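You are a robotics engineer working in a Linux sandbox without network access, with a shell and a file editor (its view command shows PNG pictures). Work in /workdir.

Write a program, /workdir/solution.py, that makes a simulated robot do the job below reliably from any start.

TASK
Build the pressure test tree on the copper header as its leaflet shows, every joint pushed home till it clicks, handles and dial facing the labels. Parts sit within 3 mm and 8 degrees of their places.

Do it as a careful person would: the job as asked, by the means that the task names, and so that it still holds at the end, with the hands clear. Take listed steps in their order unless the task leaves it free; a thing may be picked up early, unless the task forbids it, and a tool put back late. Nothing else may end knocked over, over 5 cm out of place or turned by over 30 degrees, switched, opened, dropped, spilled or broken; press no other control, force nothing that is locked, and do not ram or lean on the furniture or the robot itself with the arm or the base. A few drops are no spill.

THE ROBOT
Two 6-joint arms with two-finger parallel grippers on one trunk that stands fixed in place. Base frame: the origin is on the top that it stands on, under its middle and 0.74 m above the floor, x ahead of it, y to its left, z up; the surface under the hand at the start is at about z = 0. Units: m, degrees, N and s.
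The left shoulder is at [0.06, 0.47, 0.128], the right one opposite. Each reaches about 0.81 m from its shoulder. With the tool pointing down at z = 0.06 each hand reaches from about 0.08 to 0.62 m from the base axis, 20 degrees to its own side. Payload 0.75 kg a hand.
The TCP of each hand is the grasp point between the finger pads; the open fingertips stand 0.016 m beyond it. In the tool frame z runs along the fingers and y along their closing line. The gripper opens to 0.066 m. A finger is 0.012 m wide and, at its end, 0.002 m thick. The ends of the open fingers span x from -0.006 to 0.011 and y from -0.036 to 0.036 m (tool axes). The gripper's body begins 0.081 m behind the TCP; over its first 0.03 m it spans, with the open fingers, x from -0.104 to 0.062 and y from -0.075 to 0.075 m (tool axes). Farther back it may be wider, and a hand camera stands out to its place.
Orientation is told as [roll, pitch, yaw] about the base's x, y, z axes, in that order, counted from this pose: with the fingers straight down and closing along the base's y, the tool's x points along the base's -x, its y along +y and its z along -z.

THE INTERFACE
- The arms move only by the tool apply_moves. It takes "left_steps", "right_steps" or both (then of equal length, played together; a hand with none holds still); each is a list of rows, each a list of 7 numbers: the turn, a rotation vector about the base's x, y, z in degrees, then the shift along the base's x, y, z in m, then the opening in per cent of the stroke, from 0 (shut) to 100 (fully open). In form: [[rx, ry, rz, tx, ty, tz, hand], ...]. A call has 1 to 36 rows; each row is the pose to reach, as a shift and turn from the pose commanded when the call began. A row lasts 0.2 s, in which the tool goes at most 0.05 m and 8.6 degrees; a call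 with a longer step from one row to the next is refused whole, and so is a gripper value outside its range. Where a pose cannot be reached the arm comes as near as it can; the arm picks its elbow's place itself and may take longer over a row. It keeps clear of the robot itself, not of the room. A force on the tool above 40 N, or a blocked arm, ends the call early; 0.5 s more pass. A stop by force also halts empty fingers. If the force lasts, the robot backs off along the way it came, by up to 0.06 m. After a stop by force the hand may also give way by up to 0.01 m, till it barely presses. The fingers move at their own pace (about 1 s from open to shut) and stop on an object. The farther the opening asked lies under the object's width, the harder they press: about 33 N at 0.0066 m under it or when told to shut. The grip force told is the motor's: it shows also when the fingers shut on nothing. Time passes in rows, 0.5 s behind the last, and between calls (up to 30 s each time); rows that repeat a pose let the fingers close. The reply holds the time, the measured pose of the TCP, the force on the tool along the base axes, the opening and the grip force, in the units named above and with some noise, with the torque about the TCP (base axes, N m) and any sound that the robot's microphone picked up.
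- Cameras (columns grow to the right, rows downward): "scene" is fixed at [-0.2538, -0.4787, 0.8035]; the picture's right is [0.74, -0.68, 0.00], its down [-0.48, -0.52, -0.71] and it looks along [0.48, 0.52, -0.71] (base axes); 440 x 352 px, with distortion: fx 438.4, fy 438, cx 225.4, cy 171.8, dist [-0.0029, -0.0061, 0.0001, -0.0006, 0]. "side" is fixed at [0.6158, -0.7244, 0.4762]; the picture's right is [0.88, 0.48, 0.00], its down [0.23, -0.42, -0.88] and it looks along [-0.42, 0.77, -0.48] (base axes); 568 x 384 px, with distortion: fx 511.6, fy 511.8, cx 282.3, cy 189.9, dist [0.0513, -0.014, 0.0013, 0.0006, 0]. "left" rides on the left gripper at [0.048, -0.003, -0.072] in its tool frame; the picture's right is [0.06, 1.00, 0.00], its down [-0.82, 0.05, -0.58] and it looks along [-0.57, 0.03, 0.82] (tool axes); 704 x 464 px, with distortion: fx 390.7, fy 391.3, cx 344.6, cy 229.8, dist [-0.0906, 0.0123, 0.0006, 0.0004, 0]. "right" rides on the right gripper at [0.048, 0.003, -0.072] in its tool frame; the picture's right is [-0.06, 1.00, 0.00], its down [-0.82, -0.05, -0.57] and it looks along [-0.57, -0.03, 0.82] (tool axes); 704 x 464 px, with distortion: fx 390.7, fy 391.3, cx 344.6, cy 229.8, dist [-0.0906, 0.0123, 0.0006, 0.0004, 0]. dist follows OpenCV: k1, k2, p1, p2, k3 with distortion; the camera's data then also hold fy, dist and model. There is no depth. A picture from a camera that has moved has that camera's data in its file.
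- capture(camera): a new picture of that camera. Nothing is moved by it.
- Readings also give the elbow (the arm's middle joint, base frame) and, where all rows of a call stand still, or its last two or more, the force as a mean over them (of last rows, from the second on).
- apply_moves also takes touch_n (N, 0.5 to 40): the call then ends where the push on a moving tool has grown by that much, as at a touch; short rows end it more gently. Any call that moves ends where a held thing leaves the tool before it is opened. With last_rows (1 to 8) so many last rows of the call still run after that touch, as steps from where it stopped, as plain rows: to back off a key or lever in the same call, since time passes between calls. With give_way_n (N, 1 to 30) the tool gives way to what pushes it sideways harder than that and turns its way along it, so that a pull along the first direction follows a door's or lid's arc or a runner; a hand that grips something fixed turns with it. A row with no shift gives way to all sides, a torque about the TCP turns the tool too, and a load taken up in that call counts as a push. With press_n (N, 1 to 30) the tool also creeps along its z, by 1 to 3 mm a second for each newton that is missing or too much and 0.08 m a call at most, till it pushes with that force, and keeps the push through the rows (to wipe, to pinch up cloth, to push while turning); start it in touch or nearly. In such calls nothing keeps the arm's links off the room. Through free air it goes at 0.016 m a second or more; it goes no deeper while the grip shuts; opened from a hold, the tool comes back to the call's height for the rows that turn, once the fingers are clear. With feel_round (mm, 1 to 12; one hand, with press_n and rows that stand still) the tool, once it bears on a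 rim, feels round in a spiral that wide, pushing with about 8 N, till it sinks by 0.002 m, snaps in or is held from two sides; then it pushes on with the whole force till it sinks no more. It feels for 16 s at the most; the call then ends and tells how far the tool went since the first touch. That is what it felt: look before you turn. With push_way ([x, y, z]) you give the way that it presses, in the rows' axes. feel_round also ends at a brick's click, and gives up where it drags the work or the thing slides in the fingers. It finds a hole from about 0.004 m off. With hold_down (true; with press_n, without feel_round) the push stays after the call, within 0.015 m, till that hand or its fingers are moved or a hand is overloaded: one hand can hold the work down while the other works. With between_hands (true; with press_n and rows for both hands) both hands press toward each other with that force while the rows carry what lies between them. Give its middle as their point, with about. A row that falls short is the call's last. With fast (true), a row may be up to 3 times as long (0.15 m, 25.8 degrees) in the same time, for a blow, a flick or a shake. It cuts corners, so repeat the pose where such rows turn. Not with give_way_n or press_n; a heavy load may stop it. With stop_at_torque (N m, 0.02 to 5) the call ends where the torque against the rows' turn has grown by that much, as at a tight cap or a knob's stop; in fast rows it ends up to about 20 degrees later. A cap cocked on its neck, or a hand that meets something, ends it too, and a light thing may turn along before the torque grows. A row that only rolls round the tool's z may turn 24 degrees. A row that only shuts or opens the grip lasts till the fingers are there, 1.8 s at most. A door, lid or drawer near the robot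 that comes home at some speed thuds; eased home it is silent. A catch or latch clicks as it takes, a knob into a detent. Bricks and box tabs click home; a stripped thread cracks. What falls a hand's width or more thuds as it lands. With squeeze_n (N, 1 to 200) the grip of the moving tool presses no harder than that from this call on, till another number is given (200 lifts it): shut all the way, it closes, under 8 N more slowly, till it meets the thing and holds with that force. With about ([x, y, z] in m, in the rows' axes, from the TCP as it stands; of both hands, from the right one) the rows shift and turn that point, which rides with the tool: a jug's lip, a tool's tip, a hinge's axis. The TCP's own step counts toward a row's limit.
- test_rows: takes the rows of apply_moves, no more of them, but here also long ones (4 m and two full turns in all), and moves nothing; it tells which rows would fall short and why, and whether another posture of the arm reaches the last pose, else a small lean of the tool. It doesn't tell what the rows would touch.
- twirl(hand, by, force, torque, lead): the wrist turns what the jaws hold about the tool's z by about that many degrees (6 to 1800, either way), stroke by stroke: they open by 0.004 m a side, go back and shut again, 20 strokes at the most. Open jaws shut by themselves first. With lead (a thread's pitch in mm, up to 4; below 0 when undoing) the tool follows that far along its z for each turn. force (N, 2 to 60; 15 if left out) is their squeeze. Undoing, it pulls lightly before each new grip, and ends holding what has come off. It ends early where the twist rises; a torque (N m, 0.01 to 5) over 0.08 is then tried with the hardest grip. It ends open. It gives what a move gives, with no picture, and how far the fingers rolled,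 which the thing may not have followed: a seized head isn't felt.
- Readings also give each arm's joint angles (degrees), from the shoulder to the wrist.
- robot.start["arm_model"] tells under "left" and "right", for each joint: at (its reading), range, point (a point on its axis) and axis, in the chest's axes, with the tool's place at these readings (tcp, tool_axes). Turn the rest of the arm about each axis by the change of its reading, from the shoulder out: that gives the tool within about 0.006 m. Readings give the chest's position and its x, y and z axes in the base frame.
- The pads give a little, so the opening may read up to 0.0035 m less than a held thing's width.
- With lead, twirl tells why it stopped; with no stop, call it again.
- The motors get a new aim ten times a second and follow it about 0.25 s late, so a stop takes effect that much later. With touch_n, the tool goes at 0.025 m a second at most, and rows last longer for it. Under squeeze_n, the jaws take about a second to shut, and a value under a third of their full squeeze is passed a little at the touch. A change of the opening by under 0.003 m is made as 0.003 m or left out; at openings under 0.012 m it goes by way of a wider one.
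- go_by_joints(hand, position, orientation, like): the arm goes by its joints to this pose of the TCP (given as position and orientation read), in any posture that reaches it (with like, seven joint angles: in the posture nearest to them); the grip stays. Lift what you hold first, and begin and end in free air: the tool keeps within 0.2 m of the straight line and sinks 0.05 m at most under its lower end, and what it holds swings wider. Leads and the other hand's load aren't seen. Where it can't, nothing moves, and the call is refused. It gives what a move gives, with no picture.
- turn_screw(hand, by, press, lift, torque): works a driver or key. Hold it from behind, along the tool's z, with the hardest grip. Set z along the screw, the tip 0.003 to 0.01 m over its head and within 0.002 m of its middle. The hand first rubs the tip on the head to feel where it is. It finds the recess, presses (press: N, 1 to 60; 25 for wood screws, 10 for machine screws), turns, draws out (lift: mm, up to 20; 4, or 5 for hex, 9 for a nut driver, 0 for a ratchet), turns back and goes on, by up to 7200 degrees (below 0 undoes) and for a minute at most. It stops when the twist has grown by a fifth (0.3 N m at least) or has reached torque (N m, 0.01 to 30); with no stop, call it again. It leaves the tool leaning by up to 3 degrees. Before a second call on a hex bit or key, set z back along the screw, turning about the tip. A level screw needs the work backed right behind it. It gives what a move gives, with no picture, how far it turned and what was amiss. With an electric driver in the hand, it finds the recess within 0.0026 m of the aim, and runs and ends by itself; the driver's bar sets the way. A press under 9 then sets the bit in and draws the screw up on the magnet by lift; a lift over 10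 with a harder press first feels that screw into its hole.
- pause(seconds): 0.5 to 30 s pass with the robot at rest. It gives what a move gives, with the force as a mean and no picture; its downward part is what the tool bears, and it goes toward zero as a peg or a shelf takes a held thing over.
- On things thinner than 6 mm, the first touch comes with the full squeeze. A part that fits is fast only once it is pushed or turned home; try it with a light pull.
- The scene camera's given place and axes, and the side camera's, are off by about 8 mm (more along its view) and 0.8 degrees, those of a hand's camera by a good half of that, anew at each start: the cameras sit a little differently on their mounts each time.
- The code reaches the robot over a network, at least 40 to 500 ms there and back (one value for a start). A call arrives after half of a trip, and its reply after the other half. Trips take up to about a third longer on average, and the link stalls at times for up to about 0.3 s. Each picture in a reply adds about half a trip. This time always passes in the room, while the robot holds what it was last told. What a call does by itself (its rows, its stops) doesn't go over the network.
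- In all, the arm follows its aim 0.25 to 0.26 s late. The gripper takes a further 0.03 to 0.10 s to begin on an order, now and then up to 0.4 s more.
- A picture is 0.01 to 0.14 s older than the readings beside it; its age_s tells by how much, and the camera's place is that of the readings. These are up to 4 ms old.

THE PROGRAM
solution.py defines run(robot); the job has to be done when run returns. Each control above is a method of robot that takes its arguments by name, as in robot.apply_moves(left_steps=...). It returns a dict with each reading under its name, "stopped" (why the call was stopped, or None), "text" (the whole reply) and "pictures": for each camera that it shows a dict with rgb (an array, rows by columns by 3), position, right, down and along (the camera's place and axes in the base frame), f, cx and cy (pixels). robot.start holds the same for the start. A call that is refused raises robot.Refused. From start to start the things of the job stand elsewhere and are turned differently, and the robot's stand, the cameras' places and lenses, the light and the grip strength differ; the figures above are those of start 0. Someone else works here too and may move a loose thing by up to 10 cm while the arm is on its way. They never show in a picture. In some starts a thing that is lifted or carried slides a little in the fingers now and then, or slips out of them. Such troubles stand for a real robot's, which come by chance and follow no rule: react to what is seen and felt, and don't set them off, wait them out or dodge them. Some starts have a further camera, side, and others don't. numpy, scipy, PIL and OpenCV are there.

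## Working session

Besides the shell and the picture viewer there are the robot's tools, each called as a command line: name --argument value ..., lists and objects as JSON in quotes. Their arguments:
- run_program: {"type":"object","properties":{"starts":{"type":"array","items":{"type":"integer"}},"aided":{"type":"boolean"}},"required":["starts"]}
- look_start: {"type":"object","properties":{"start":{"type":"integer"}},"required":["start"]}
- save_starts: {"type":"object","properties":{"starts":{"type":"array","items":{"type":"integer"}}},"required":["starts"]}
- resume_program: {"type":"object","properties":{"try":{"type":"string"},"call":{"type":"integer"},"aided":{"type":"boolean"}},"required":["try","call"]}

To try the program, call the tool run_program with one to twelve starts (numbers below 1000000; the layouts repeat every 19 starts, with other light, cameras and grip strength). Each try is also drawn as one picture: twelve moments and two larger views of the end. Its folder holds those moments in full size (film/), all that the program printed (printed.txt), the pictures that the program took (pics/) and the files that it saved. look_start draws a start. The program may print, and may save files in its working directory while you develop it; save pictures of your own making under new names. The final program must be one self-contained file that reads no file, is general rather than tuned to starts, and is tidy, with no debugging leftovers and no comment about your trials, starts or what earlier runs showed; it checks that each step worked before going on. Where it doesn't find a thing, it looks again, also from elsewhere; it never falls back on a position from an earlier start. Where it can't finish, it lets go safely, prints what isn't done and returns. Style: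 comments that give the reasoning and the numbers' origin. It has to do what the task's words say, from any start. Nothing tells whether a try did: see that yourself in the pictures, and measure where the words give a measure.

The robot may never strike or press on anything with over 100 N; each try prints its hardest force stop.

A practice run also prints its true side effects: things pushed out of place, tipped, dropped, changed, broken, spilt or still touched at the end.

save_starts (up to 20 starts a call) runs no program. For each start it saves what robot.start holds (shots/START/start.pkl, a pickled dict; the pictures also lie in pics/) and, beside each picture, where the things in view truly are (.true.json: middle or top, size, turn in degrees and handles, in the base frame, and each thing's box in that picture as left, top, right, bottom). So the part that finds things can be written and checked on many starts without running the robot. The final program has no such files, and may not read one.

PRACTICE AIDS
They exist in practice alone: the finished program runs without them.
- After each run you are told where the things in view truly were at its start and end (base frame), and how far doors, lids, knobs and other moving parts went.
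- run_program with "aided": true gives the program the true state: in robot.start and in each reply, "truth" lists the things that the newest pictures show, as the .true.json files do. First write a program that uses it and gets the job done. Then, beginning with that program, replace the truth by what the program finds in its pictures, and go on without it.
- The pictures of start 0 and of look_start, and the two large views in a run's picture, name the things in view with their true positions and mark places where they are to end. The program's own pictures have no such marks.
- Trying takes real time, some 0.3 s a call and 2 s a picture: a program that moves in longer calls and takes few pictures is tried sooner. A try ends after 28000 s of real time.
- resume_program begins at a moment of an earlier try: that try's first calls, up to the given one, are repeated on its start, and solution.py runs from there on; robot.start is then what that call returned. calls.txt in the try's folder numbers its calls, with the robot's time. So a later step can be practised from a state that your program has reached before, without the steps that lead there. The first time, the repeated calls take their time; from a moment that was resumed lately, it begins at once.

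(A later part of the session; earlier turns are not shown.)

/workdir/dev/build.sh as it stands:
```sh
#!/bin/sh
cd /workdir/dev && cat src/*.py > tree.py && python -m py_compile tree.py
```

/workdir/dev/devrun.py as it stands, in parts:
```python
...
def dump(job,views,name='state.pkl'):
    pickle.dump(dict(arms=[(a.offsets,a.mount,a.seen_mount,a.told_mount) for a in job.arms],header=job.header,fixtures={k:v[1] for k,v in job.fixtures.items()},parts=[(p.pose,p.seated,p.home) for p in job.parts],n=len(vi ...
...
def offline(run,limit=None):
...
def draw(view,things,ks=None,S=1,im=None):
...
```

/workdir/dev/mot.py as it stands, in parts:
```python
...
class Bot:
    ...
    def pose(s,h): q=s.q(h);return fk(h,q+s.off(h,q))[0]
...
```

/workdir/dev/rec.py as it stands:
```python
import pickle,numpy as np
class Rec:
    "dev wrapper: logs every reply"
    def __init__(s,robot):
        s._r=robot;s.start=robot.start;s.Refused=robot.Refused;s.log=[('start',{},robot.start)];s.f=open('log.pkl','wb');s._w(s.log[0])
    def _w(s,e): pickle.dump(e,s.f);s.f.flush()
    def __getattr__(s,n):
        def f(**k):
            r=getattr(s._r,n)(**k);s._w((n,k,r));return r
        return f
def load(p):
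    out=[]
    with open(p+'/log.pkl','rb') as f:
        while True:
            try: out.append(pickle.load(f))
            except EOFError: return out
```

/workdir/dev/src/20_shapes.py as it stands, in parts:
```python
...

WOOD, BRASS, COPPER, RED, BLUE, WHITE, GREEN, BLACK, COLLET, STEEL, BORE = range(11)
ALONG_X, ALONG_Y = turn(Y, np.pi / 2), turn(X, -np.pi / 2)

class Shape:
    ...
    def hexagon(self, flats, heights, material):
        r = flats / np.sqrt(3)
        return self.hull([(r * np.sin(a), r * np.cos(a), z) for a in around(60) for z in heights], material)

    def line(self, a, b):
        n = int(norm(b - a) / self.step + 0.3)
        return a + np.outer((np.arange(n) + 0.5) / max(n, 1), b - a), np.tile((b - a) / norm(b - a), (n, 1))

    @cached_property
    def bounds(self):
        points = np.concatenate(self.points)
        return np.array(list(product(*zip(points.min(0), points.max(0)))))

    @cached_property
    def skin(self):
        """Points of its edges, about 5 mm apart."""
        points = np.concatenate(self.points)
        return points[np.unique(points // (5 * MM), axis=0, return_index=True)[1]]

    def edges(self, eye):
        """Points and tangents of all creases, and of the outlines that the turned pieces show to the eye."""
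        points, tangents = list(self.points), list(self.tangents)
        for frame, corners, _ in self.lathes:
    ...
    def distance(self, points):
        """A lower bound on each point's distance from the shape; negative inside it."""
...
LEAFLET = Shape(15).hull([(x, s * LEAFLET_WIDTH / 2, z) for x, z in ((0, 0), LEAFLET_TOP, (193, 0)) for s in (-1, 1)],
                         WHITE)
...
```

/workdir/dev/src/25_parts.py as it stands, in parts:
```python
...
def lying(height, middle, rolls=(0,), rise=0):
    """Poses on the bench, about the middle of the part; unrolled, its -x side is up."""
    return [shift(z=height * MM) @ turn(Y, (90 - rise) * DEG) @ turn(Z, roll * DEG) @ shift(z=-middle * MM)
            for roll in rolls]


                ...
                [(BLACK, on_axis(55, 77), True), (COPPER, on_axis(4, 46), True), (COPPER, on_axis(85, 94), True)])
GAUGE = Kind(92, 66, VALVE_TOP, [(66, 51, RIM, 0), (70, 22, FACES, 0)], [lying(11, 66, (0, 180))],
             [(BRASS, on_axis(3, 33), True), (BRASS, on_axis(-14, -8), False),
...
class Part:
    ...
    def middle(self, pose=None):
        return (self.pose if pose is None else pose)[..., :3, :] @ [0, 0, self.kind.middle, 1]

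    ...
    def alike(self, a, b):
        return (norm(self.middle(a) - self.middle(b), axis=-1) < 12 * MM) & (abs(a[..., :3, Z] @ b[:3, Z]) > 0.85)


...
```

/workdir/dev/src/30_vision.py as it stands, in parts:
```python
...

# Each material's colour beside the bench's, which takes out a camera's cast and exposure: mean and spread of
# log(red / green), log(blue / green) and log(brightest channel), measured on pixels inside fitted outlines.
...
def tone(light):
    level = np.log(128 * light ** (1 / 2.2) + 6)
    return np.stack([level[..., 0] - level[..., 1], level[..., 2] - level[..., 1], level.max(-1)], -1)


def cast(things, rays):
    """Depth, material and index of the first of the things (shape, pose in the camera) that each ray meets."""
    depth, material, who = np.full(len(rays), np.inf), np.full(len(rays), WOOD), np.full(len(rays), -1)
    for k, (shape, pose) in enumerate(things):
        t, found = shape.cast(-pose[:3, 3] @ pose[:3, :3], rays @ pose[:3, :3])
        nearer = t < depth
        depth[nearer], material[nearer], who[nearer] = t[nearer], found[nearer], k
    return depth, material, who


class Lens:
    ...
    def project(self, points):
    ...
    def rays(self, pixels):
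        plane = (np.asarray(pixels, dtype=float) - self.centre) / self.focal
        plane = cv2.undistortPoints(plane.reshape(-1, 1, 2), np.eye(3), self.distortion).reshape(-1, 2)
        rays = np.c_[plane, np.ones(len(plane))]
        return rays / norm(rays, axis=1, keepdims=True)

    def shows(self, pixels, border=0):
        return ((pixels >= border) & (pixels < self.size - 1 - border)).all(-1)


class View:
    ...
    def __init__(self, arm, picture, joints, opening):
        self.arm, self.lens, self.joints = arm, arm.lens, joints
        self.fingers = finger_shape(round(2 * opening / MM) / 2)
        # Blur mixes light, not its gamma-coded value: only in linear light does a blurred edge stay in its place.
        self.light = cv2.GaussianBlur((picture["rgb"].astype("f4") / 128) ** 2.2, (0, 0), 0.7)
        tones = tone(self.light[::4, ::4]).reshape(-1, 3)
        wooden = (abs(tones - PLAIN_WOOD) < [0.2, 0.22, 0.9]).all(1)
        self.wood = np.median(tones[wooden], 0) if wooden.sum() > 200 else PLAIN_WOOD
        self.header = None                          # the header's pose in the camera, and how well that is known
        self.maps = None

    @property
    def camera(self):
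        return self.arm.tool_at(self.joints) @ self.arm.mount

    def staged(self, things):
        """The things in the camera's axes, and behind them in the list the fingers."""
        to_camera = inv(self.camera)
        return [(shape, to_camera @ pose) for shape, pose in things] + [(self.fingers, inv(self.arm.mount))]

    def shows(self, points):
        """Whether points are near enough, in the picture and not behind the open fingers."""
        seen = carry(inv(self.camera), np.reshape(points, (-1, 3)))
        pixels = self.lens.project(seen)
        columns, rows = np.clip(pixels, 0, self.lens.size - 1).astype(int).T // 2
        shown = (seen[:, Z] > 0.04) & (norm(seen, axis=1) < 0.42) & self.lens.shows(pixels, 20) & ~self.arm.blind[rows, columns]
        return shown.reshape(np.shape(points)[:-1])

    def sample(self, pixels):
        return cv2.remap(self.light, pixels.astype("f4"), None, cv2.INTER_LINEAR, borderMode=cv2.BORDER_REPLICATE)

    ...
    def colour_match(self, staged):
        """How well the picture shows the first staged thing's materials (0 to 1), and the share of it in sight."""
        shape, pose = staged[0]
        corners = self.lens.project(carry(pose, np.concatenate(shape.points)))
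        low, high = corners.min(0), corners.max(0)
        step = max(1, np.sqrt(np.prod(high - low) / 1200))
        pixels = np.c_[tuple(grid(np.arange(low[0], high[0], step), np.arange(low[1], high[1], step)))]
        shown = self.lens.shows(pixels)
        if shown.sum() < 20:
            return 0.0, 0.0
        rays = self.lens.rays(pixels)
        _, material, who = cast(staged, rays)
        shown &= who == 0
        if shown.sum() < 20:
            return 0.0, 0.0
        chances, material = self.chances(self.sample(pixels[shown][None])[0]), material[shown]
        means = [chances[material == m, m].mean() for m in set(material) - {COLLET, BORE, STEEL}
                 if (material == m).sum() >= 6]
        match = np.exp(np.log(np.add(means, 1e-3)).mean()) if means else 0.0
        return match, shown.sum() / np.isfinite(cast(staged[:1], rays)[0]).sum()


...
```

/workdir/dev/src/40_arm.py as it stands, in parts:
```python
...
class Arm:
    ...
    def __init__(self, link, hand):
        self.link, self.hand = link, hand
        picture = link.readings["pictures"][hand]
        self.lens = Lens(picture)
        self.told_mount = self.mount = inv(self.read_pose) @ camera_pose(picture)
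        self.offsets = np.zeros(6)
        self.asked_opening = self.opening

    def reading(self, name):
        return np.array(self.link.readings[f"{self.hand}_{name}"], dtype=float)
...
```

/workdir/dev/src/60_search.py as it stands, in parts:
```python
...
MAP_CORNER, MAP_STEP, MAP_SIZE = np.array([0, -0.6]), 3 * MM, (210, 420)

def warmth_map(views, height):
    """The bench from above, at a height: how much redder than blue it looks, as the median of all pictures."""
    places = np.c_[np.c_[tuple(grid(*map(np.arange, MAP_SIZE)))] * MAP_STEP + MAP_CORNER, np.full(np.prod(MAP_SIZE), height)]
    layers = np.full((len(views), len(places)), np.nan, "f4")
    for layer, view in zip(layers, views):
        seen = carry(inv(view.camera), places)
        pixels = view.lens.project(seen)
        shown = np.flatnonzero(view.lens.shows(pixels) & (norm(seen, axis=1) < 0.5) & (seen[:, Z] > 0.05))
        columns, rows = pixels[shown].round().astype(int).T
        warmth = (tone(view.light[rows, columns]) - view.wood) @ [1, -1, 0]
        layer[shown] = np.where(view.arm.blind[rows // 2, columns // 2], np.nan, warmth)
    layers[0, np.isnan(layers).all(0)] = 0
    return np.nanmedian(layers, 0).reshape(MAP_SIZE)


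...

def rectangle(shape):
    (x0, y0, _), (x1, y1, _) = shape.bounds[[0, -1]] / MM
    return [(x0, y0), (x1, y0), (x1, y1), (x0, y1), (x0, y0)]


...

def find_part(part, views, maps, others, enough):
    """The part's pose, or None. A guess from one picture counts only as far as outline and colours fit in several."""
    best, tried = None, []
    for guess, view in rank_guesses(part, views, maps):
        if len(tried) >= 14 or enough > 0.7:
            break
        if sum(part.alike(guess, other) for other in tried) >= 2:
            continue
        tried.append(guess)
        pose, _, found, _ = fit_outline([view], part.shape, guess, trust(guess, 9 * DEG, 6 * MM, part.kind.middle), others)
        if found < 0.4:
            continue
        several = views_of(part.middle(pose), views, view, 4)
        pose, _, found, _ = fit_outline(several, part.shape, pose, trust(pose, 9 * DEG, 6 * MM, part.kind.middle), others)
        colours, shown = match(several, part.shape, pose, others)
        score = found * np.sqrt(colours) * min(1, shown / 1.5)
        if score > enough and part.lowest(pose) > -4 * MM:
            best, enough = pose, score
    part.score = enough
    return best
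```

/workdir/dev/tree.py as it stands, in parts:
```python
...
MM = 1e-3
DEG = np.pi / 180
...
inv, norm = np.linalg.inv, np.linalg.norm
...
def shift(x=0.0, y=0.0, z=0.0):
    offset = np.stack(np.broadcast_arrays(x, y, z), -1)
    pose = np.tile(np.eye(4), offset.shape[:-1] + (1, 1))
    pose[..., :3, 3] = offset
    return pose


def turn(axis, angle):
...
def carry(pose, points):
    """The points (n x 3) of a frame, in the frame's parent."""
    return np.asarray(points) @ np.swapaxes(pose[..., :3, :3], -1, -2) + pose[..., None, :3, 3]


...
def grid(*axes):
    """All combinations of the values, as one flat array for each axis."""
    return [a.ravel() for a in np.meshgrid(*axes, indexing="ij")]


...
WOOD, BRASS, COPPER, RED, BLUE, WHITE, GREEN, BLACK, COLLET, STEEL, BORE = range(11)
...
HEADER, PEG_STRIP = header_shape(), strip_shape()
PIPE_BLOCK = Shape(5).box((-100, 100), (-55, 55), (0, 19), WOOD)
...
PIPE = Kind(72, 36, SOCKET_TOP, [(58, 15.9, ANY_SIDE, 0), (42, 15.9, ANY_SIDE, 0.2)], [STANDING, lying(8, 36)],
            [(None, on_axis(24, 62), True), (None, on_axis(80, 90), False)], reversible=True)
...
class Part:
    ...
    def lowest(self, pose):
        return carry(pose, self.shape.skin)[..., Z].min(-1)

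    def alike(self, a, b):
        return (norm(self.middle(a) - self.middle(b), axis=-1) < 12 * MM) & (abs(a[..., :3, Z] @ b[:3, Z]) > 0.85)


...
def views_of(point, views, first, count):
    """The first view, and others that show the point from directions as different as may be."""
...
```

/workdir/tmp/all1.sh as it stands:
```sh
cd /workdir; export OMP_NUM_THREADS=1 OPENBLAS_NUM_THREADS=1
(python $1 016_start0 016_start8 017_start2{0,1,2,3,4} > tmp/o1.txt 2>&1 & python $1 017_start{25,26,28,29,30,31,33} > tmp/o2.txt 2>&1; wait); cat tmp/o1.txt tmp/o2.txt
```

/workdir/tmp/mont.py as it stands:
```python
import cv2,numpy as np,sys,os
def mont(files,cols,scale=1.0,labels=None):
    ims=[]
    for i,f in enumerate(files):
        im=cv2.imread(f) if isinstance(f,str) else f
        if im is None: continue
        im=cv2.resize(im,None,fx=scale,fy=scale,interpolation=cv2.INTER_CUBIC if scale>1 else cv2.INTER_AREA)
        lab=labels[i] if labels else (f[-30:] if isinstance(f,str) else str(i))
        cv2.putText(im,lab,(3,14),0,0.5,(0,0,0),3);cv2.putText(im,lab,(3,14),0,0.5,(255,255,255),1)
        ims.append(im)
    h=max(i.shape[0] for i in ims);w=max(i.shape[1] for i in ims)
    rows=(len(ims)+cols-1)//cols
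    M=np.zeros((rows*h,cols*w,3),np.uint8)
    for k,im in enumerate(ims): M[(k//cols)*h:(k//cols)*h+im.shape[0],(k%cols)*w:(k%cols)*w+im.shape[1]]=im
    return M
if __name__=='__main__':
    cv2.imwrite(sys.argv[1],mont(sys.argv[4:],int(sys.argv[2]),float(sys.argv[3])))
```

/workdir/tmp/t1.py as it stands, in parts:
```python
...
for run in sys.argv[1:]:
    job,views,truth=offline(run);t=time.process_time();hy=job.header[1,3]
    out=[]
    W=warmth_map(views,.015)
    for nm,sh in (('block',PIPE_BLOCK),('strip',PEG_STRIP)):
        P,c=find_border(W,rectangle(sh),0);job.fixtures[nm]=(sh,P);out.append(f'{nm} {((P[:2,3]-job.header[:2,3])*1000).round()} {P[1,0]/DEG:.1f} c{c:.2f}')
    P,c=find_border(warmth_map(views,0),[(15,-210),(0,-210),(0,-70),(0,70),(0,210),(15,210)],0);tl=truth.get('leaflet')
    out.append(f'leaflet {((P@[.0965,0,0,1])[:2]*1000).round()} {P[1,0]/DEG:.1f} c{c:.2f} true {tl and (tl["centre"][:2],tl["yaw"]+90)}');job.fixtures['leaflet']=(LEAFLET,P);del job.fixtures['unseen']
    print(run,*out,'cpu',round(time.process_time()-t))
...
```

View /workdir/tmp/a.png

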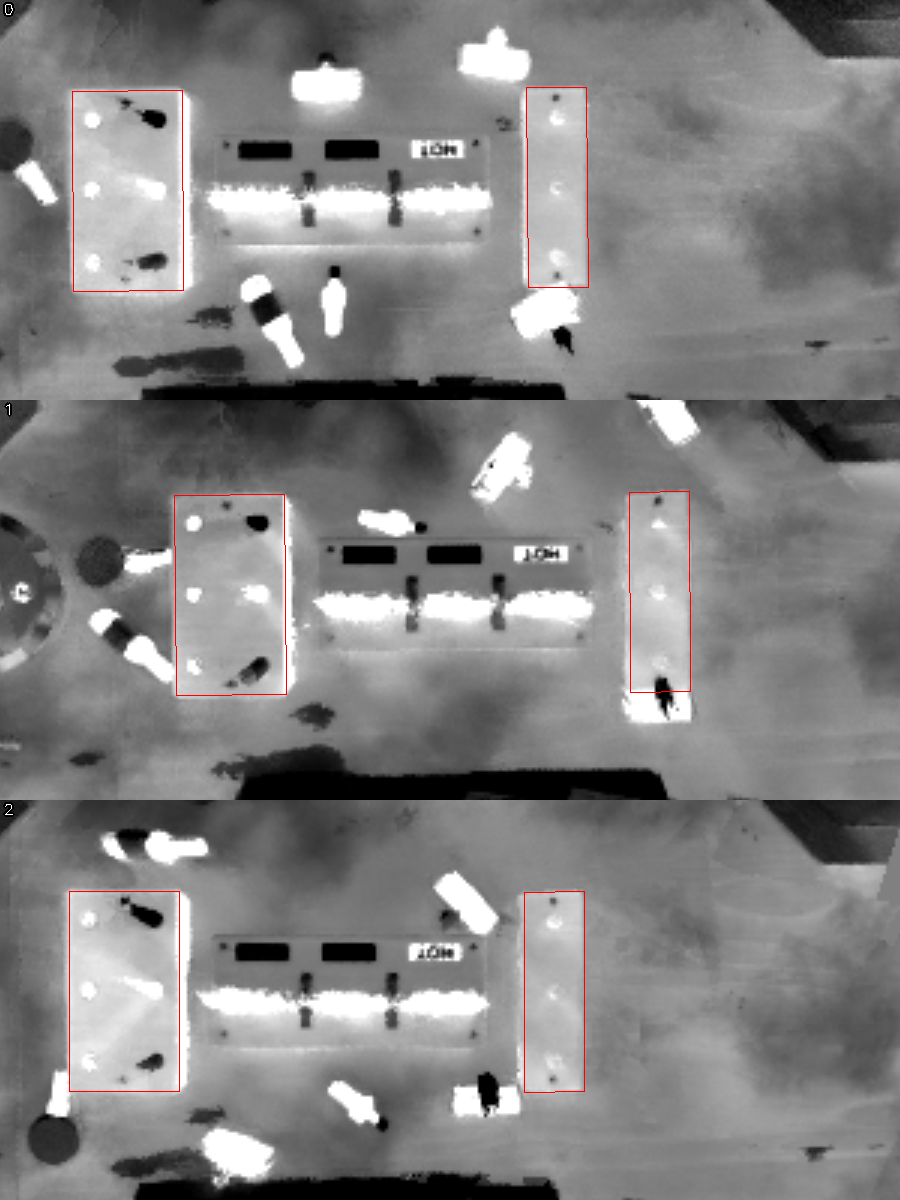

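```bash
cd /workdir/dev; export OMP_NUM_THREADS=1 OPENBLAS_NUM_THREADS=1
python - <<'E'
p='/workdir/dev/src/60_search.py';s=open(p).read()
a=s.index('def warmth_map');b=s.index('def rectangle')
s=s[:a]+'''def top_view(views, height, material):
    """The bench from above: the chance of a material at a height. A top at that height shows in all pictures and a
    side face only in some, so the lower third of the pictures decides."""
    places = np.c_[np.c_[tuple(grid(*map(np.arange, MAP_SIZE)))] * MAP_STEP + MAP_CORNER, np.full(np.prod(MAP_SIZE), height)]
    layers = np.full((len(views), len(places)), np.inf, "f4")
    for layer, view in zip(layers, views):
        shown = view.shows(places, 0.5)
        columns, rows = view.lens.project(carry(inv(view.camera), places[shown])).round().astype(int).T
        layer[shown] = material((tone(view.light[rows, columns]) - view.wood) @ [1, -1, 0])
    count = np.isfinite(layers).sum(0)
    return np.where(count, np.sort(layers, 0)[count // 3, np.arange(len(places))], 0).reshape(MAP_SIZE)


# Both go by warmth, log(red / blue) beside the bench's: pine has 0.25, brass and copper over 0.6, paper -0.5.
def pine(warmth):
    return np.interp(warmth, [0.06, 0.18, 0.5, 0.7], [0, 1, 1, 0.3])


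def paper(warmth):
    return np.interp(warmth, [-0.35, -0.15], [1, 0])


def find_border(top, corners, heading):
    """The level pose at which a top view has its material to the left of a line of corners (mm) and not to the right,
    and how far that holds (0 to 1)."""
    corners = np.c_[corners, np.zeros(len(corners))] * MM
    probes = []
    for a, b in zip(corners, corners[1:]):
        left, n = np.cross([0, 0, 1], b - a) / norm(b - a), int(norm(b - a) / (25 * MM)) + 1
        line = a + np.outer((np.arange(n) + 0.5) / n, b - a)
        probes.append(line[:, None] + np.outer([14, 6, 2, -2, -6, -14], left) * MM)
    probes, best = np.concatenate(probes).reshape(-1, 3), shift(0.3, 0.03) @ turn(Z, heading)
    for spans, counts in (((0.26, 0.5, 8 * DEG), (87, 167, 5)), ((8 * MM, 8 * MM, 4 * DEG), (17, 17, 17))):
        x, y, yaw = grid(*(np.linspace(-span, span, n) for span, n in zip(spans, counts)))
        poses, scores = shift(x, y) @ best @ turn(Z, yaw), []
        for some in np.array_split(poses, 20):
            cells = ((carry(some, probes)[..., 1::-1] - MAP_CORNER[::-1]) / MAP_STEP).astype("f4")
            values = cv2.remap(top, cells, None, cv2.INTER_LINEAR).reshape(len(some), -1, 2, 3).mean((1, 3))
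            scores.append(values[:, 0] - values[:, 1])
        scores = np.concatenate(scores)
        best = poses[scores.argmax()]
    return best, scores.max()


'''+s[b:]
open(p,'w').write(s)
p='/workdir/dev/src/25_parts.py';s=open(p).read()
s=s.replace("[lying(11, 66, (0, 180))],","[lying(11, 66, [180]), lying(11, 66)],")
s=s.replace("""        return (norm(self.middle(a) - self.middle(b), axis=-1) < 12 * MM) & (abs(a[..., :3, Z] @ b[:3, Z]) > 0.85)""",
"""        same_side = (a[..., :3, X] @ b[:3, X] > 0.7) | (not self.kind.keyed)
        return (norm(self.middle(a) - self.middle(b), axis=-1) < 12 * MM) & (abs(a[..., :3, Z] @ b[:3, Z]) > 0.85) & same_side""")
open(p,'w').write(s)
p='/workdir/dev/src/30_vision.py';s=open(p).read()
s=s.replace("def shows(self, points):","def shows(self, points, within=0.42):").replace("(norm(seen, axis=1) < 0.42)","(norm(seen, axis=1) < within)")
open(p,'w').write(s)
p='/workdir/tmp/t1.py';s=open(p).read()
s=s.replace("    W=warmth_map(views,.015)\n","").replace("find_border(W,rectangle(sh),0)","find_border(top_view(views,.019 if nm=='block' else .0117,pine),rectangle(sh),0)").replace("warmth_map(views,0),[(15,-210),(0,-210),(0,-70),(0,70),(0,210),(15,210)]","top_view(views,0,paper),[(25,210),(0,210),(0,-210),(25,-210)]")
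open(p,'w').write(s)
E
./build.sh; bash /workdir/tmp/all1.sh tmp/t1.py
```

```text
016_start0 block [  -9. -225.] -1.0 c0.68 strip [ -8. 204.] 0.0 c0.71 leaflet [572.  50.] 2.5 c0.77 true ([0.566, 0.058], 2.0) cpu 2
    rp 0.73 2 0s; bp 0.74 1 0s; wp 0.51 1 1s; rv 0.64 1 2s; bv 0.50 2 2s; wv 0.66 2 3s; aa 0.67 2 2s; gg 0.47 1 2s; nn 0.74 1 0s
016_start8 block [ -10. -224.] 0.0 c0.79 strip [-10. 202.] 0.0 c0.81 leaflet [554.  34.] 0.0 c0.92 true ([0.541, 0.03], 0.0) cpu 3
    rp 0.75 1 1s; bp 0.66 1 1s; wp 0.50 1 1s; rv 0.79 2 1s; bv 0.68 2 3s; wv 0.65 1 4s; aa 0.60 2 2s; gg 0.56 1 3s; nn 0.69 1 0s
017_start20 block [ -11. -223.] -1.5 c0.69 strip [ -5. 206.] 0.5 c0.71 leaflet [579.  72.] 1.5 c0.78 true ([0.575, 0.07], 2.0) cpu 2
    rp 0.78 3 0s; bp 0.66 2 1s; wp 0.61 2 1s; rv 0.69 2 3s; bv 0.62 2 3s; wv 0.57 2 3s; aa 0.65 3 2s; gg 0.63 3 2s; nn 0.66 1 0s
017_start21 block [  -8. -224.] 0.0 c0.80 strip [-13. 202.] -0.5 c0.79 leaflet [592. 207.] 1.0 c0.87 true ([0.589, 0.2], 0.0) cpu 2
    rp 0.71 2 1s; bp 0.83 1 0s; wp 0.52 3 1s; rv 0.70 4 1s; bv 0.63 2 3s; wv 0.65 2 4s; aa 0.56 5 1s; gg 0.56 2 4s; nn 0.69 3 0s
017_start22 block [  -7. -224.] -1.5 c0.61 strip [-11. 203.] 0.5 c0.63 leaflet [594.  57.] 0.5 c0.87 true ([0.589, 0.05], 0.0) cpu 3
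    rp 0.83 3 1s; bp 0.81 2 0s; wp 0.78 1 1s; rv 0.62 2 4s; bv 0.77 1 1s; wv 0.72 2 1s; aa 0.66 2 3s; gg 0.55 4 2s; nn 0.56 3 0s
017_start23 block [  -6. -224.] 0.0 c0.63 strip [-12. 202.] -0.5 c0.76 leaflet [589. -43.] 0.5 c0.90 true ([0.589, -0.05], 0.0) cpu 2
    rp 0.80 2 0s; bp 0.86 2 0s; wp 0.48 2 1s; rv 0.63 3 3s; bv 0.71 2 1s; wv 0.53 1 3s; aa 0.73 3 0s; gg 0.50 4 4s; nn 0.70 1 0s
017_start24 block [ -10. -224.] -0.5 c0.75 strip [ -9. 203.] 1.0 c0.70 leaflet [593.  -1.] 0.0 c0.90 true None cpu 2
    rp 0.76 2 1s; bp 0.73 1 0s; wp 0.27 882 1s; rv 0.58 1 3s; bv 0.56 1 3s; wv 0.74 1 1s; aa 0.73 4 0s; gg 0.56 2 3s; nn 0.64 0 1s
017_start25 block [  -5. -224.] -0.5 c0.42 strip [-21. 203.] 0.5 c0.63 leaflet [578.  50.] 0.0 c0.77 true ([0.574, 0.045], 0.0) cpu 2
    rp 0.73 3 1s; bp 0.72 2 0s; wp 0.69 2 1s; rv 0.65 1 3s; bv 0.63 2 3s; wv 0.71 3 2s; aa 0.79 5 0s; gg 0.48 4 2s; nn 0.60 1 0s
017_start26 block [-13. 228.] -1.5 c0.31 strip [ -9. 201.] 3.0 c0.65 leaflet [539. 185.] 0.0 c0.91 true ([0.535, 0.185], 0.0) cpu 3
    rp 0.54 2 1s; bp 0.59 2 1s; wp 0.58 1 1s; rv 0.76 1 1s; bv 0.64 1 3s; wv 0.65 1 3s; aa 0.48 1 1s; gg 0.37 2 2s; nn 0.60 1 1s
017_start28 block [ -12. -225.] 0.0 c0.72 strip [-11. 203.] 0.0 c0.81 leaflet [575. 147.] -1.0 c0.89 true ([0.575, 0.148], -2.0) cpu 2
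    rp 0.53 2 1s; bp 0.68 1 1s; wp 0.60 2 1s; rv 0.63 1 2s; bv 0.71 1 1s; wv 0.62 2 3s; aa 0.61 2 2s; gg 0.41 0 3s; nn 0.49 3 1s
017_start29 block [ -11. -224.] -1.0 c0.74 strip [-10. 204.] 1.0 c0.72 leaflet [580. -28.] 2.0 c0.79 true ([0.578, -0.027], 2.0) cpu 2
    rp 0.70 2 0s; bp 0.81 3 0s; wp None 1s; rv 0.72 4 1s; bv 0.73 1 1s; wv 0.50 3 3s; aa 0.67 1 2s; gg 0.52 1 3s; nn 0.70 1 1s
017_start30 block [  -8. -225.] 0.0 c0.73 strip [-10. 203.] 1.0 c0.79 leaflet [586.  58.] 0.5 c0.85 true ([0.589, 0.05], 0.0) cpu 2
    rp 0.74 1 0s; bp 0.81 1 0s; wp 0.47 1 1s; rv 0.73 1 1s; bv 0.70 1 1s; wv 0.60 1 4s; aa 0.76 2 1s; gg 0.59 1 4s; nn 0.69 2 0s
017_start31 block [  -8. -224.] -0.5 c0.62 strip [-11. 205.] 0.5 c0.62 leaflet [567.  76.] 3.0 c0.77 true ([0.564, 0.072], 3.0) cpu 2
    rp 0.77 3 0s; bp 0.76 2 0s; wp 0.75 150 1s; rv 0.71 1 1s; bv 0.60 2 2s; wv 0.79 1 1s; aa 0.64 2 2s; gg 0.59 2 2s; nn 0.66 2 0s
017_start33 block [  -8. -224.] 0.0 c0.60 strip [ -9. 204.] 0.0 c0.68 leaflet [587. -51.] -0.5 c0.84 true ([0.585, -0.053], -1.0) cpu 2
    rp 0.75 1 0s; bp 0.73 1 1s; wp 0.50 0 1s; rv 0.62 1 3s; bv 0.76 1 1s; wv 0.58 1 3s; aa 0.60 2 1s; gg 0.54 0 3s; nn 0.64 1 1s
```

```bash
cd /workdir; export OMP_NUM_THREADS=1 OPENBLAS_NUM_THREADS=1
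cat > tmp/learn.py <<'E'
import sys; sys.path.insert(0,'/workdir/dev');sys.path.insert(0,'/workdir/tmp')
from devrun import *
from mont import mont
import glob,os
D={};woods=[]
for f in sorted(glob.glob('/workdir/runs/01[67]*/found.pkl')):
    run=f.split('/')[-2];job,views,truth=offline(run);fx,ps=pickle.load(open(f,'rb'));th=[];nm=[]
    for p,P in zip(job.parts,ps):
        if P is not None and norm(p.middle(P)-truth[p.name]['centre'])<.035: th.append((p.shape,P));nm.append(p.name.split()[-1])
    th+=[(HEADER,job.header),(PIPE_BLOCK,job.header@shift(-.01,-.2246))];nm+=['hdr','blk']
    for v in views[::2]:
        r,c=np.mgrid[0:464:2,0:704:2];d,m,w=cast(v.staged(th),v.lens.rays(np.c_[c.ravel(),r.ravel()]));key=(w*16+m).reshape(r.shape).astype('f4')
        core=(cv2.erode(key,np.ones((3,3)))==cv2.dilate(key,np.ones((3,3)))).ravel()&(d<.4);T=(tone(v.light[::2,::2])-v.wood).reshape(-1,3);woods.append(v.wood)
        for k in np.unique(key.ravel()[core]):
            t=T[core&(key.ravel()==k)];D.setdefault((int(k)%16,(nm+['fing'])[int(k)//16]),[]).append(t[::max(1,len(t)//60)])
names='WOOD BRASS COPPER RED BLUE WHITE GREEN BLACK COLLET STEEL BORE'.split()
for k in sorted(D):
    t=np.concatenate(D[k]);q=np.percentile(t,[16,50,84],axis=0);print(names[k[0]],k[1],len(t),q[1],(q[2]-q[0])/2,'cor',np.corrcoef(t.T)[[0,0,1],[1,2,2]])
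print(np.percentile(woods,[0,5,50,95,100],axis=0))
pickle.dump(D,open('/workdir/tmp/colours.pkl','wb'))
E
python tmp/learn.py
cat > tmp/t3.py <<'E'
import sys; sys.path.insert(0,'/workdir/dev');sys.path.insert(0,'/workdir/tmp')
from devrun import *
from mont import mont
ims=[]
def crop(v,th,pt,S=2,R=55):
    im=draw(v,th,[0],S);u=(v.lens.project(carry(inv(v.camera),[pt]))[0]*S).astype(int);im=cv2.copyMakeBorder(im,*[R*S]*4,0);return im[u[1]:u[1]+2*R*S,u[0]:u[0]+2*R*S]
for run in ('017_start24','017_start29','017_start31'):
    job,views,truth=offline(run);fx,ps=pickle.load(open(f'/workdir/runs/{run}/found.pkl','rb'));p=job.parts[2];B=(PIPE_BLOCK,fx['block'])
    for P in [job.header@shift(.06,-.192)]+([ps[2]] if run[-1]=='1' else []):
        sv=[v for v in views if v.shows(p.middle(P))];sv=views_of(p.middle(P),views,sv[0],5)
        ims+=[crop(v,[(p.shape,P),B],p.middle(P)) for v in sv]
job,views,truth=offline('017_start26');ims.append(cv2.cvtColor((top_view(views,.019,pine)[:,100:320]*255).astype('u1'),cv2.COLOR_GRAY2BGR))
cv2.imwrite('/workdir/tmp/a.png',mont(ims,7))
E
python tmp/t3.py
```

```text
WOOD blk 10744 [ 0.06 -0.16  0.1 ] [0.06 0.11 0.25] cor [-0.93 -0.73  0.67]
WOOD hdr 14195 [ 0.   -0.03 -0.05] [0.05 0.06 0.24] cor [-0.93 -0.49  0.36]
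BRASS gauge 5551 [ 0.18 -0.81 -0.22] [0.06 0.17 0.13] cor [-0.82 -0.63  0.46]
BRASS hdr 13528 [ 0.21 -0.77 -0.31] [0.09 0.26 0.16] cor [-0.79 -0.67  0.61]
BRASS nipple 7580 [ 0.17 -0.78 -0.19] [0.07 0.2  0.17] cor [-0.84 -0.69  0.48]
BRASS valve 21987 [ 0.16 -0.77 -0.19] [0.07 0.18 0.15] cor [-0.78 -0.34  0.06]
COPPER arrestor 7513 [ 0.49 -0.44 -0.17] [0.08 0.16 0.14] cor [-0.91 -0.51  0.51]
COPPER hdr 13752 [ 0.47 -0.4  -0.14] [0.07 0.13 0.13] cor [-0.9  -0.69  0.64]
RED hdr 12633 [0.44 0.21 0.16] [0.56 0.1  0.12] cor [-0.9  -0.56  0.56]
RED pipe 6875 [ 1.01 -0.11 -0.1 ] [0.19 0.13 0.28] cor [ 0.14 -0.23  0.02]
RED valve 5788 [0.97 0.06 0.02] [0.12 0.12 0.19] cor [-0.41 -0.12  0.74]
BLUE hdr 13062 [-0.4   0.59  0.07] [0.24 0.24 0.17] cor [-0.97  0.54 -0.65]
BLUE pipe 6820 [-0.52  0.8  -0.48] [0.22 0.14 0.29] cor [-0.88  0.06 -0.21]
BLUE valve 5388 [-0.64  0.86 -0.17] [0.16 0.09 0.34] cor [-0.91 -0.7   0.68]
WHITE hdr 13210 [-0.2   0.26  0.18] [0.02 0.02 0.23] cor [-0.84 -0.35  0.32]
WHITE pipe 4975 [-0.16  0.22  0.09] [0.05 0.05 0.25] cor [-0.91 -0.33  0.44]
WHITE valve 6976 [-0.19  0.24  0.21] [0.05 0.07 0.17] cor [-0.92 -0.56  0.51]
GREEN nipple 2423 [-0.99 -0.38 -0.27] [0.1  0.06 0.17] cor [ 0.12 -0.44  0.64]
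BLACK arrestor 6084 [-0.14  0.22 -1.05] [0.06 0.07 0.13] cor [-0.87 -0.45  0.5 ]
BLACK fing 17019 [-0.1   0.17 -1.23] [0.07 0.09 0.3 ] cor [-0.84  0.01 -0.1 ]
BLACK gauge 5614 [-0.11  0.19 -1.09] [0.06 0.08 0.14] cor [-0.91 -0.58  0.57]
COLLET hdr 13449 [-0.03 -0.07  0.14] [0.03 0.04 0.11] cor [-0.91 -0.74  0.72]
COLLET valve 4699 [-0.02 -0.07  0.03] [0.04 0.06 0.16] cor [-0.88 -0.67  0.52]
STEEL gauge 22 [-0.02  0.07 -0.74] [0.02 0.03 0.16] cor [-0.95 -0.38  0.39]
STEEL hdr 14505 [-0.13  0.2  -0.22] [0.05 0.07 0.12] cor [-0.92 -0.74  0.69]
BORE hdr 14444 [ 0.46 -0.87 -1.04] [0.17 0.34 0.24] cor [ 0.04 -0.59 -0.44]
BORE valve 2830 [ 0.23 -0.31 -0.98] [0.28 0.36 0.45] cor [-0.63 -0.76  0.32]
[[ 0.17 -0.45  4.69]
 [ 0.21 -0.43  4.87]
 [ 0.26 -0.36  5.13]
 [ 0.33 -0.3   5.32]
 [ 0.39 -0.26  5.44]]
```

View /workdir/tmp/a.png

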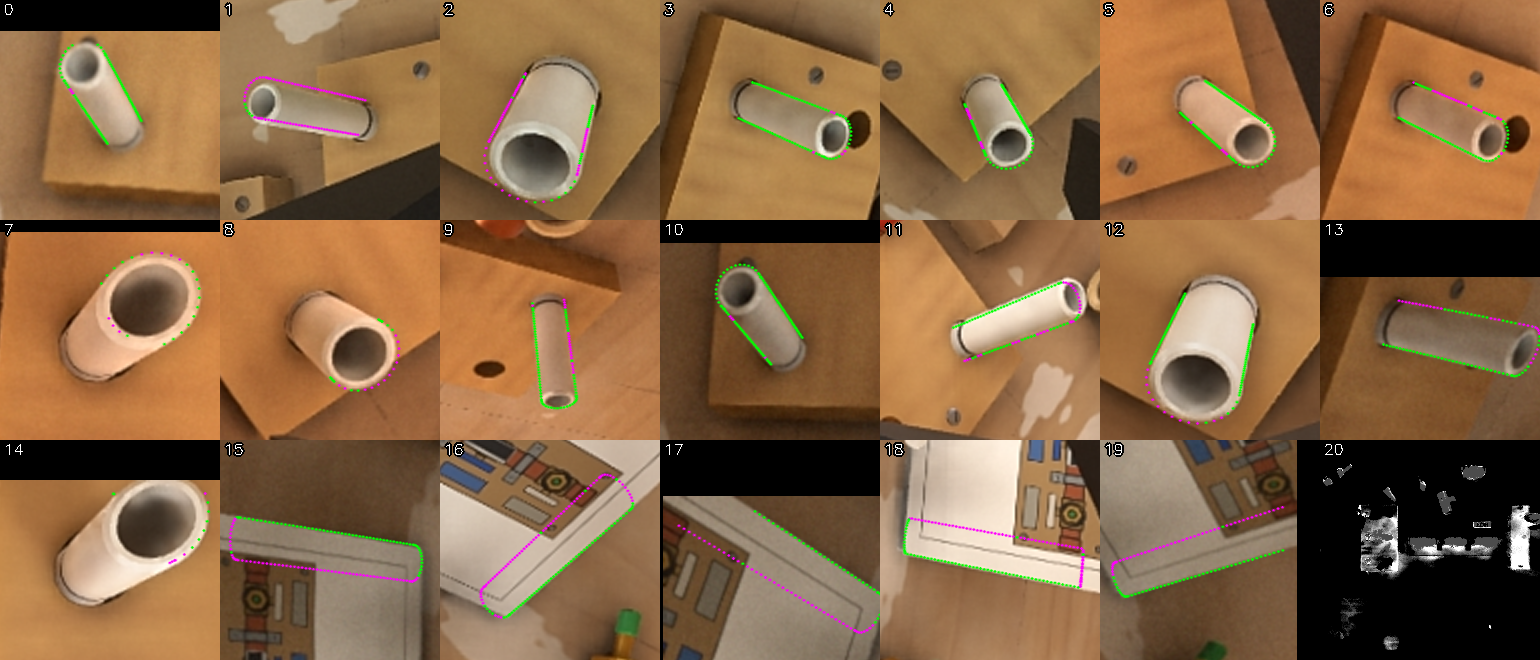

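```bash
cd /workdir; export OMP_NUM_THREADS=1 OPENBLAS_NUM_THREADS=1
python - <<'E'
import pickle,numpy as np
np.set_printoptions(precision=2,suppress=True)
D=pickle.load(open('/workdir/tmp/colours.pkl','rb'));names='WOOD BRASS COPPER RED BLUE WHITE GREEN BLACK COLLET STEEL BORE'.split()
A=np.array([[1,-1,0],[1,.75,0],[0,0,1]])
for k in sorted(D):
    t=np.concatenate(D[k])@A.T;q=np.percentile(t,[7,50,93],axis=0);print(names[k[0]],k[1],q[1],(q[2]-q[0])/3)
print(A@[.26,-.36,5.13])
E
cat > tmp/t4.py <<'E'
import sys; sys.path.insert(0,'/workdir/dev');sys.path.insert(0,'/workdir/tmp')
from devrun import *
for run in ('017_start26','017_start29','017_start25'):
    job,views,truth=offline(run)
    for a in job.arms:
        V=[v for v in views if v.arm is a];W=[]
        for v in V:
            p=carry(job.header,[[-.042,-.085+y,.0193] for y in np.linspace(-.022,.022,9)])
            if v.shows(p).all(): t=tone(v.sample(v.lens.project(carry(inv(v.camera),p))[None])[0]);W.append(np.r_[np.median(t[:,0]-t[:,1]),v.wood[0]-v.wood[1]])
        W=np.array(W);print(run,a.hand,len(W),'label sd',W[:,0].std().round(3),'rel sd',(W[:,0]-W[:,1]).std().round(3),'wood',np.percentile([v.wood[0]-v.wood[1] for v in V],[0,25,50,75,100]))
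E
python tmp/t4.py
```

```text
WOOD blk [ 0.23 -0.07  0.1 ] [0.18 0.04 0.24]
WOOD hdr [ 0.03 -0.02 -0.05] [0.11 0.02 0.23]
BRASS gauge [ 0.99 -0.43 -0.22] [0.23 0.08 0.14]
BRASS hdr [ 0.97 -0.38 -0.31] [0.35 0.14 0.16]
BRASS nipple [ 0.95 -0.42 -0.19] [0.28 0.1  0.2 ]
BRASS valve [ 0.94 -0.42 -0.19] [0.27 0.1  0.18]
COPPER arrestor [ 0.93  0.16 -0.17] [0.26 0.05 0.15]
COPPER hdr [ 0.87  0.17 -0.14] [0.21 0.04 0.14]
RED hdr [0.22 0.6  0.16] [0.5  0.36 0.12]
RED pipe [ 1.11  0.93 -0.1 ] [0.27 0.32 0.3 ]
RED valve [0.92 0.99 0.02] [0.22 0.13 0.18]
BLUE hdr [-0.99  0.02  0.07] [0.38 0.08 0.16]
BLUE pipe [-1.32  0.08 -0.48] [0.45 0.13 0.33]
BLUE valve [-1.5  -0.   -0.17] [0.23 0.09 0.33]
WHITE hdr [-0.46 -0.01  0.18] [0.04 0.01 0.22]
WHITE pipe [-0.38  0.    0.09] [0.09 0.02 0.3 ]
WHITE valve [-0.43 -0.01  0.21] [0.12 0.02 0.17]
GREEN nipple [-0.62 -1.28 -0.27] [0.12 0.11 0.17]
BLACK arrestor [-0.36  0.03 -1.05] [0.13 0.03 0.14]
BLACK fing [-0.28  0.02 -1.23] [0.16 0.03 0.46]
BLACK gauge [-0.29  0.03 -1.09] [0.15 0.02 0.15]
COLLET hdr [ 0.04 -0.08  0.14] [0.08 0.02 0.12]
COLLET valve [ 0.05 -0.07  0.03] [0.1  0.02 0.16]
STEEL gauge [-0.09  0.03 -0.74] [0.05 0.01 0.13]
STEEL hdr [-0.33  0.02 -0.22] [0.12 0.02 0.14]
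BORE hdr [ 1.31 -0.17 -1.04] [0.36 0.3  0.25]
BORE valve [ 0.59 -0.06 -0.98] [0.52 0.21 0.42]
[ 0.62 -0.01  5.13]
017_start26 left 9 label sd 0.011 rel sd 0.014 wood [0.52 0.55 0.55 0.56 0.61]
017_start26 right 17 label sd 0.117 rel sd 0.102 wood [0.46 0.53 0.55 0.56 0.63]
017_start29 left 7 label sd 0.009 rel sd 0.018 wood [0.58 0.61 0.63 0.64 0.67]
017_start29 right 12 label sd 0.04 rel sd 0.048 wood [0.7  0.75 0.8  0.83 0.85]
017_start25 left 6 label sd 0.012 rel sd 0.02 wood [0.61 0.68 0.69 0.71 0.74]
017_start25 right 9 label sd 0.028 rel sd 0.029 wood [0.52 0.55 0.58 0.6  0.63]
```

```bash
cd /workdir/dev; export OMP_NUM_THREADS=1 OPENBLAS_NUM_THREADS=1
python - <<'E'
p='/workdir/dev/src/30_vision.py';s=open(p).read()
a=s.index("# Each material's colour");b=s.index('def cast(things')
s=s[:a]+'''# Each material's tone beside the bench's, which takes out a camera's cast and exposure: mean and spread, measured
# on pixels inside fitted outlines, with the spreads widened by about a quarter.
COLOURS = np.array([
    [[0.05, -0.02, 0.00], [0.16, 0.05, 0.30]],      # WOOD
    [[0.95, -0.41, -0.22], [0.32, 0.13, 0.25]],     # BRASS
    [[0.90, 0.16, -0.15], [0.28, 0.08, 0.22]],      # COPPER
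    [[0.90, 0.93, 0.00], [0.33, 0.28, 0.30]],       # RED
    [[-1.35, 0.03, -0.22], [0.40, 0.14, 0.38]],     # BLUE
    [[-0.40, 0.00, 0.05], [0.13, 0.05, 0.32]],      # WHITE
    [[-0.62, -1.20, -0.27], [0.25, 0.25, 0.30]],    # GREEN
    [[-0.30, 0.03, -1.15], [0.20, 0.06, 0.32]],     # BLACK
    [[1.00, -0.12, -1.00], [0.55, 0.30, 0.32]],     # BORE
], dtype="f4")
PLAIN_WOOD = np.array([0.62, -0.01, 5.13], dtype="f4")
ALIKE = np.eye(len(COLOURS), dtype=bool)            # pairs of materials with no edge to be seen between them
ALIKE[BORE, [BLACK, BRASS, COPPER]] = ALIKE[[BLACK, BRASS, COPPER], BORE] = True


def tone(light):
    """Warmth, tint and brightness, as logarithms. Light that has bounced off wood changes the first, not the second."""
    red, green, blue = np.moveaxis(np.log(128 * light ** (1 / 2.2) + 6), -1, 0)
    return np.stack([red - blue, red - green + 0.75 * (blue - green), np.maximum(np.maximum(red, green), blue)], -1)


'''+s[b:]
s=s.replace('''        wooden = (abs(tones - PLAIN_WOOD) < [0.2, 0.22, 0.9]).all(1)
        self.wood = np.median(tones[wooden], 0) if wooden.sum() > 200 else PLAIN_WOOD
''','''        wooden = (abs(tones - PLAIN_WOOD) < [0.3, 0.14, 0.9]).all(1)
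        wood = np.median(tones[wooden], 0) if wooden.sum() > 200 else PLAIN_WOOD
        self.brightness = wood[2]
        arm.woods.append(wood)
''')
s=s.replace('''    @property
    def camera(self):''','''    @cached_property
    def wood(self):
        """A camera's cast is the same in all its pictures, its exposure is not."""
        return np.r_[np.median(self.arm.woods, 0)[:2], self.brightness].astype("f4")

    @property
    def camera(self):''')
s=s.replace("{COLLET, BORE, STEEL}","{WOOD, BORE}")
open(p,'w').write(s)
p='/workdir/dev/src/20_shapes.py';s=open(p).read()
s=s.replace("WOOD, BRASS, COPPER, RED, BLUE, WHITE, GREEN, BLACK, COLLET, STEEL, BORE = range(11)\n","WOOD, BRASS, COPPER, RED, BLUE, WHITE, GREEN, BLACK, BORE = range(9)\nCOLLET, STEEL = WOOD, WHITE                         # the cameras cannot tell these apart\n")
open(p,'w').write(s)
p='/workdir/dev/src/40_arm.py';s=open(p).read()
s=s.replace("        self.asked_opening = self.opening\n","        self.asked_opening = self.opening\n        self.woods = []                             # the bench's tone in each of its pictures\n")
open(p,'w').write(s)
p='/workdir/dev/src/60_search.py';s=open(p).read()
s=s.replace("material((tone(view.light[rows, columns]) - view.wood) @ [1, -1, 0])","material((tone(view.light[rows, columns]) - view.wood)[:, 0])")
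s=s.replace("# Both go by warmth, log(red / blue) beside the bench's:","# Both go by warmth beside the bench's:").replace("[0.06, 0.18, 0.5, 0.7]","[0.04, 0.16, 0.5, 0.7]")
s=s.replace("if score > enough and part.lowest(pose) > -4 * MM:","if score > enough and rests_freely(part, pose, others):")
s=s.replace('''def find_part(''','''def rests_freely(part, pose, others):
    """Whether a part could be there: on or near the bench, and not inside anything. The block has holes for pipes."""
    skin = carry(pose, part.shape.skin)
    standing = part.kind is PIPE and pose[Z, Z] > 0.9
    return -5 * MM < skin[:, Z].min() < 70 * MM and all(
        shape.distance(carry(inv(at), skin)).min() > -(3 if shape is LEAFLET else 7) * MM
        for shape, at in others if not (standing and shape is PIPE_BLOCK))


def find_part(''')
s=s.replace('''        if sum(part.alike(guess, other) for other in tried) >= 2:
            continue''','''        if sum(part.alike(guess, other) for other in tried) >= 2:
            continue''')
open(p,'w').write(s)
E
./build.sh; sed -i 's/hy=job.header\[1,3\]/hy=job.header[1,3]/; s/ leaflet {/ lf {/' /workdir/tmp/t1.py; bash /workdir/tmp/all1.sh tmp/t1.py | sed 's/ true.*//'
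```

```text
016_start0 block [ -10. -225.] -1.0 c0.68 strip [ -9. 205.] 0.0 c0.66 leaflet [572.  58.] 2.5 c0.76
    rp 0.89 2 0s; bp 0.85 1 0s; wp 0.73 1 1s; rv 0.72 1 1s; bv 0.62 2 2s; wv 0.77 2 3s; aa 0.76 2 0s; gg 0.25 40 3s; nn 0.78 1 0s
016_start8 block [ -10. -224.] 0.0 c0.82 strip [-10. 202.] 0.0 c0.75 leaflet [554.  33.] 0.0 c0.93
    rp 0.77 2 1s; bp 0.71 1 0s; wp 0.77 1 2s; rv 0.81 2 1s; bv 0.71 2 2s; wv 0.83 1 5s; aa 0.71 2 1s; gg 0.41 1 4s; nn 0.69 1 0s
017_start20 block [ -11. -223.] -1.0 c0.70 strip [ -9. 205.] 2.0 c0.61 leaflet [580.  70.] 1.5 c0.76
    rp 0.89 2 0s; bp 0.69 2 1s; wp None 2s; rv 0.76 2 1s; bv 0.72 1 1s; wv 0.71 2 3s; aa 0.79 3 0s; gg 0.47 3 2s; nn 0.69 1 0s
017_start21 block [  -7. -224.] 0.0 c0.80 strip [-13. 202.] 0.0 c0.72 leaflet [593. 205.] 1.0 c0.88
    rp 0.87 2 0s; bp 0.88 2 0s; wp None 2s; rv 0.75 3 1s; bv 0.65 2 2s; wv 0.73 1 3s; aa 0.72 5 2s; gg 0.41 2 2s; nn 0.71 2 0s
017_start22 block [  -6. -226.] -1.0 c0.63 strip [  -4. -254.] 0.5 c0.53 leaflet [594.  57.] 0.5 c0.88
    rp 0.79 2 1s; bp 0.90 2 0s; wp 0.66 1 2s; rv 0.69 2 3s; bv 0.81 1 1s; wv 0.73 2 4s; aa 0.73 2 1s; gg 0.45 4 2s; nn 0.65 3 0s
017_start23 block [  -7. -224.] 0.0 c0.61 strip [-12. 205.] 0.5 c0.66 leaflet [589. -43.] 0.5 c0.89
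    rp 0.91 2 0s; bp 0.94 2 0s; wp 0.64 2 2s; rv 0.74 3 1s; bv 0.79 2 1s; wv 0.73 1 4s; aa 0.80 3 0s; gg 0.41 3 3s; nn 0.71 1 0s
017_start24 block [ -11. -225.] 0.0 c0.78 strip [-10. 203.] 1.5 c0.62 leaflet [593.  -1.] 0.0 c0.92
    rp 0.83 2 0s; bp 0.83 2 0s; wp 0.25 308 2s; rv 0.65 2 2s; bv 0.69 1 3s; wv 0.81 1 3s; aa 0.80 4 0s; gg 0.41 2 2s; nn 0.71 0 0s
017_start25 block [  -4. -224.] -0.5 c0.43 strip [-12. 205.] 1.5 c0.58 leaflet [578.  52.] 0.0 c0.80
    rp 0.87 3 0s; bp 0.83 2 0s; wp 0.81 2 2s; rv 0.77 2 1s; bv 0.62 2 2s; wv 0.74 3 4s; aa 0.84 5 0s; gg 0.34 4 2s; nn 0.65 1 0s
017_start26 block [   1. -224.] -1.0 c0.43 strip [-10. 203.] 2.0 c0.62 leaflet [539. 185.] 0.0 c0.93
    rp 0.89 2 0s; bp 0.81 2 1s; wp 0.83 1 3s; rv 0.81 1 1s; bv 0.67 1 3s; wv 0.74 1 5s; aa 0.59 1 1s; gg 0.47 2 3s; nn 0.68 1 1s
017_start28 block [ -11. -226.] -0.5 c0.72 strip [-12. 204.] 0.5 c0.69 leaflet [575. 147.] -1.0 c0.89
    rp 0.68 2 1s; bp 0.70 1 0s; wp 0.83 2 2s; rv 0.73 1 1s; bv 0.78 1 1s; wv 0.67 1 5s; aa 0.75 2 0s; gg 0.36 0 2s; nn 0.55 3 1s
017_start29 block [ -11. -226.] 0.0 c0.65 strip [-11. 205.] 0.5 c0.68 leaflet [580. -31.] 2.0 c0.72
    rp 0.79 3 0s; bp 0.90 3 0s; wp 0.53 384 1s; rv 0.78 4 1s; bv 0.77 1 1s; wv 0.70 2 4s; aa 0.76 1 0s; gg 0.37 1 2s; nn 0.71 1 0s
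017_start30 block [  -7. -226.] 0.0 c0.74 strip [-10. 203.] 1.0 c0.74 leaflet [586.  58.] 0.5 c0.85
    rp 0.88 1 0s; bp 0.91 1 0s; wp None 2s; rv 0.77 1 1s; bv 0.80 1 1s; wv 0.75 1 3s; aa 0.86 2 0s; gg 0.51 1 3s; nn 0.70 2 0s
017_start31 block [ -11. -224.] -0.5 c0.58 strip [-12. 206.] 1.0 c0.46 leaflet [568.  76.] 3.0 c0.77
    rp 0.72 2 0s; bp 0.87 1 0s; wp 0.75 1 2s; rv 0.74 0 1s; bv 0.67 1 3s; wv 0.85 1 3s; aa 0.76 2 1s; gg 0.47 2 2s; nn 0.69 2 0s
017_start33 block [  -8. -224.] 0.0 c0.56 strip [-11. 206.] 0.5 c0.52 leaflet [588. -51.] -0.5 c0.85
    rp 0.87 1 0s; bp 0.86 1 1s; wp 0.78 1 2s; rv 0.73 1 1s; bv 0.79 1 1s; wv 0.70 1 4s; aa 0.73 2 0s; gg 0.50 0 2s; nn 0.67 1 1s
```

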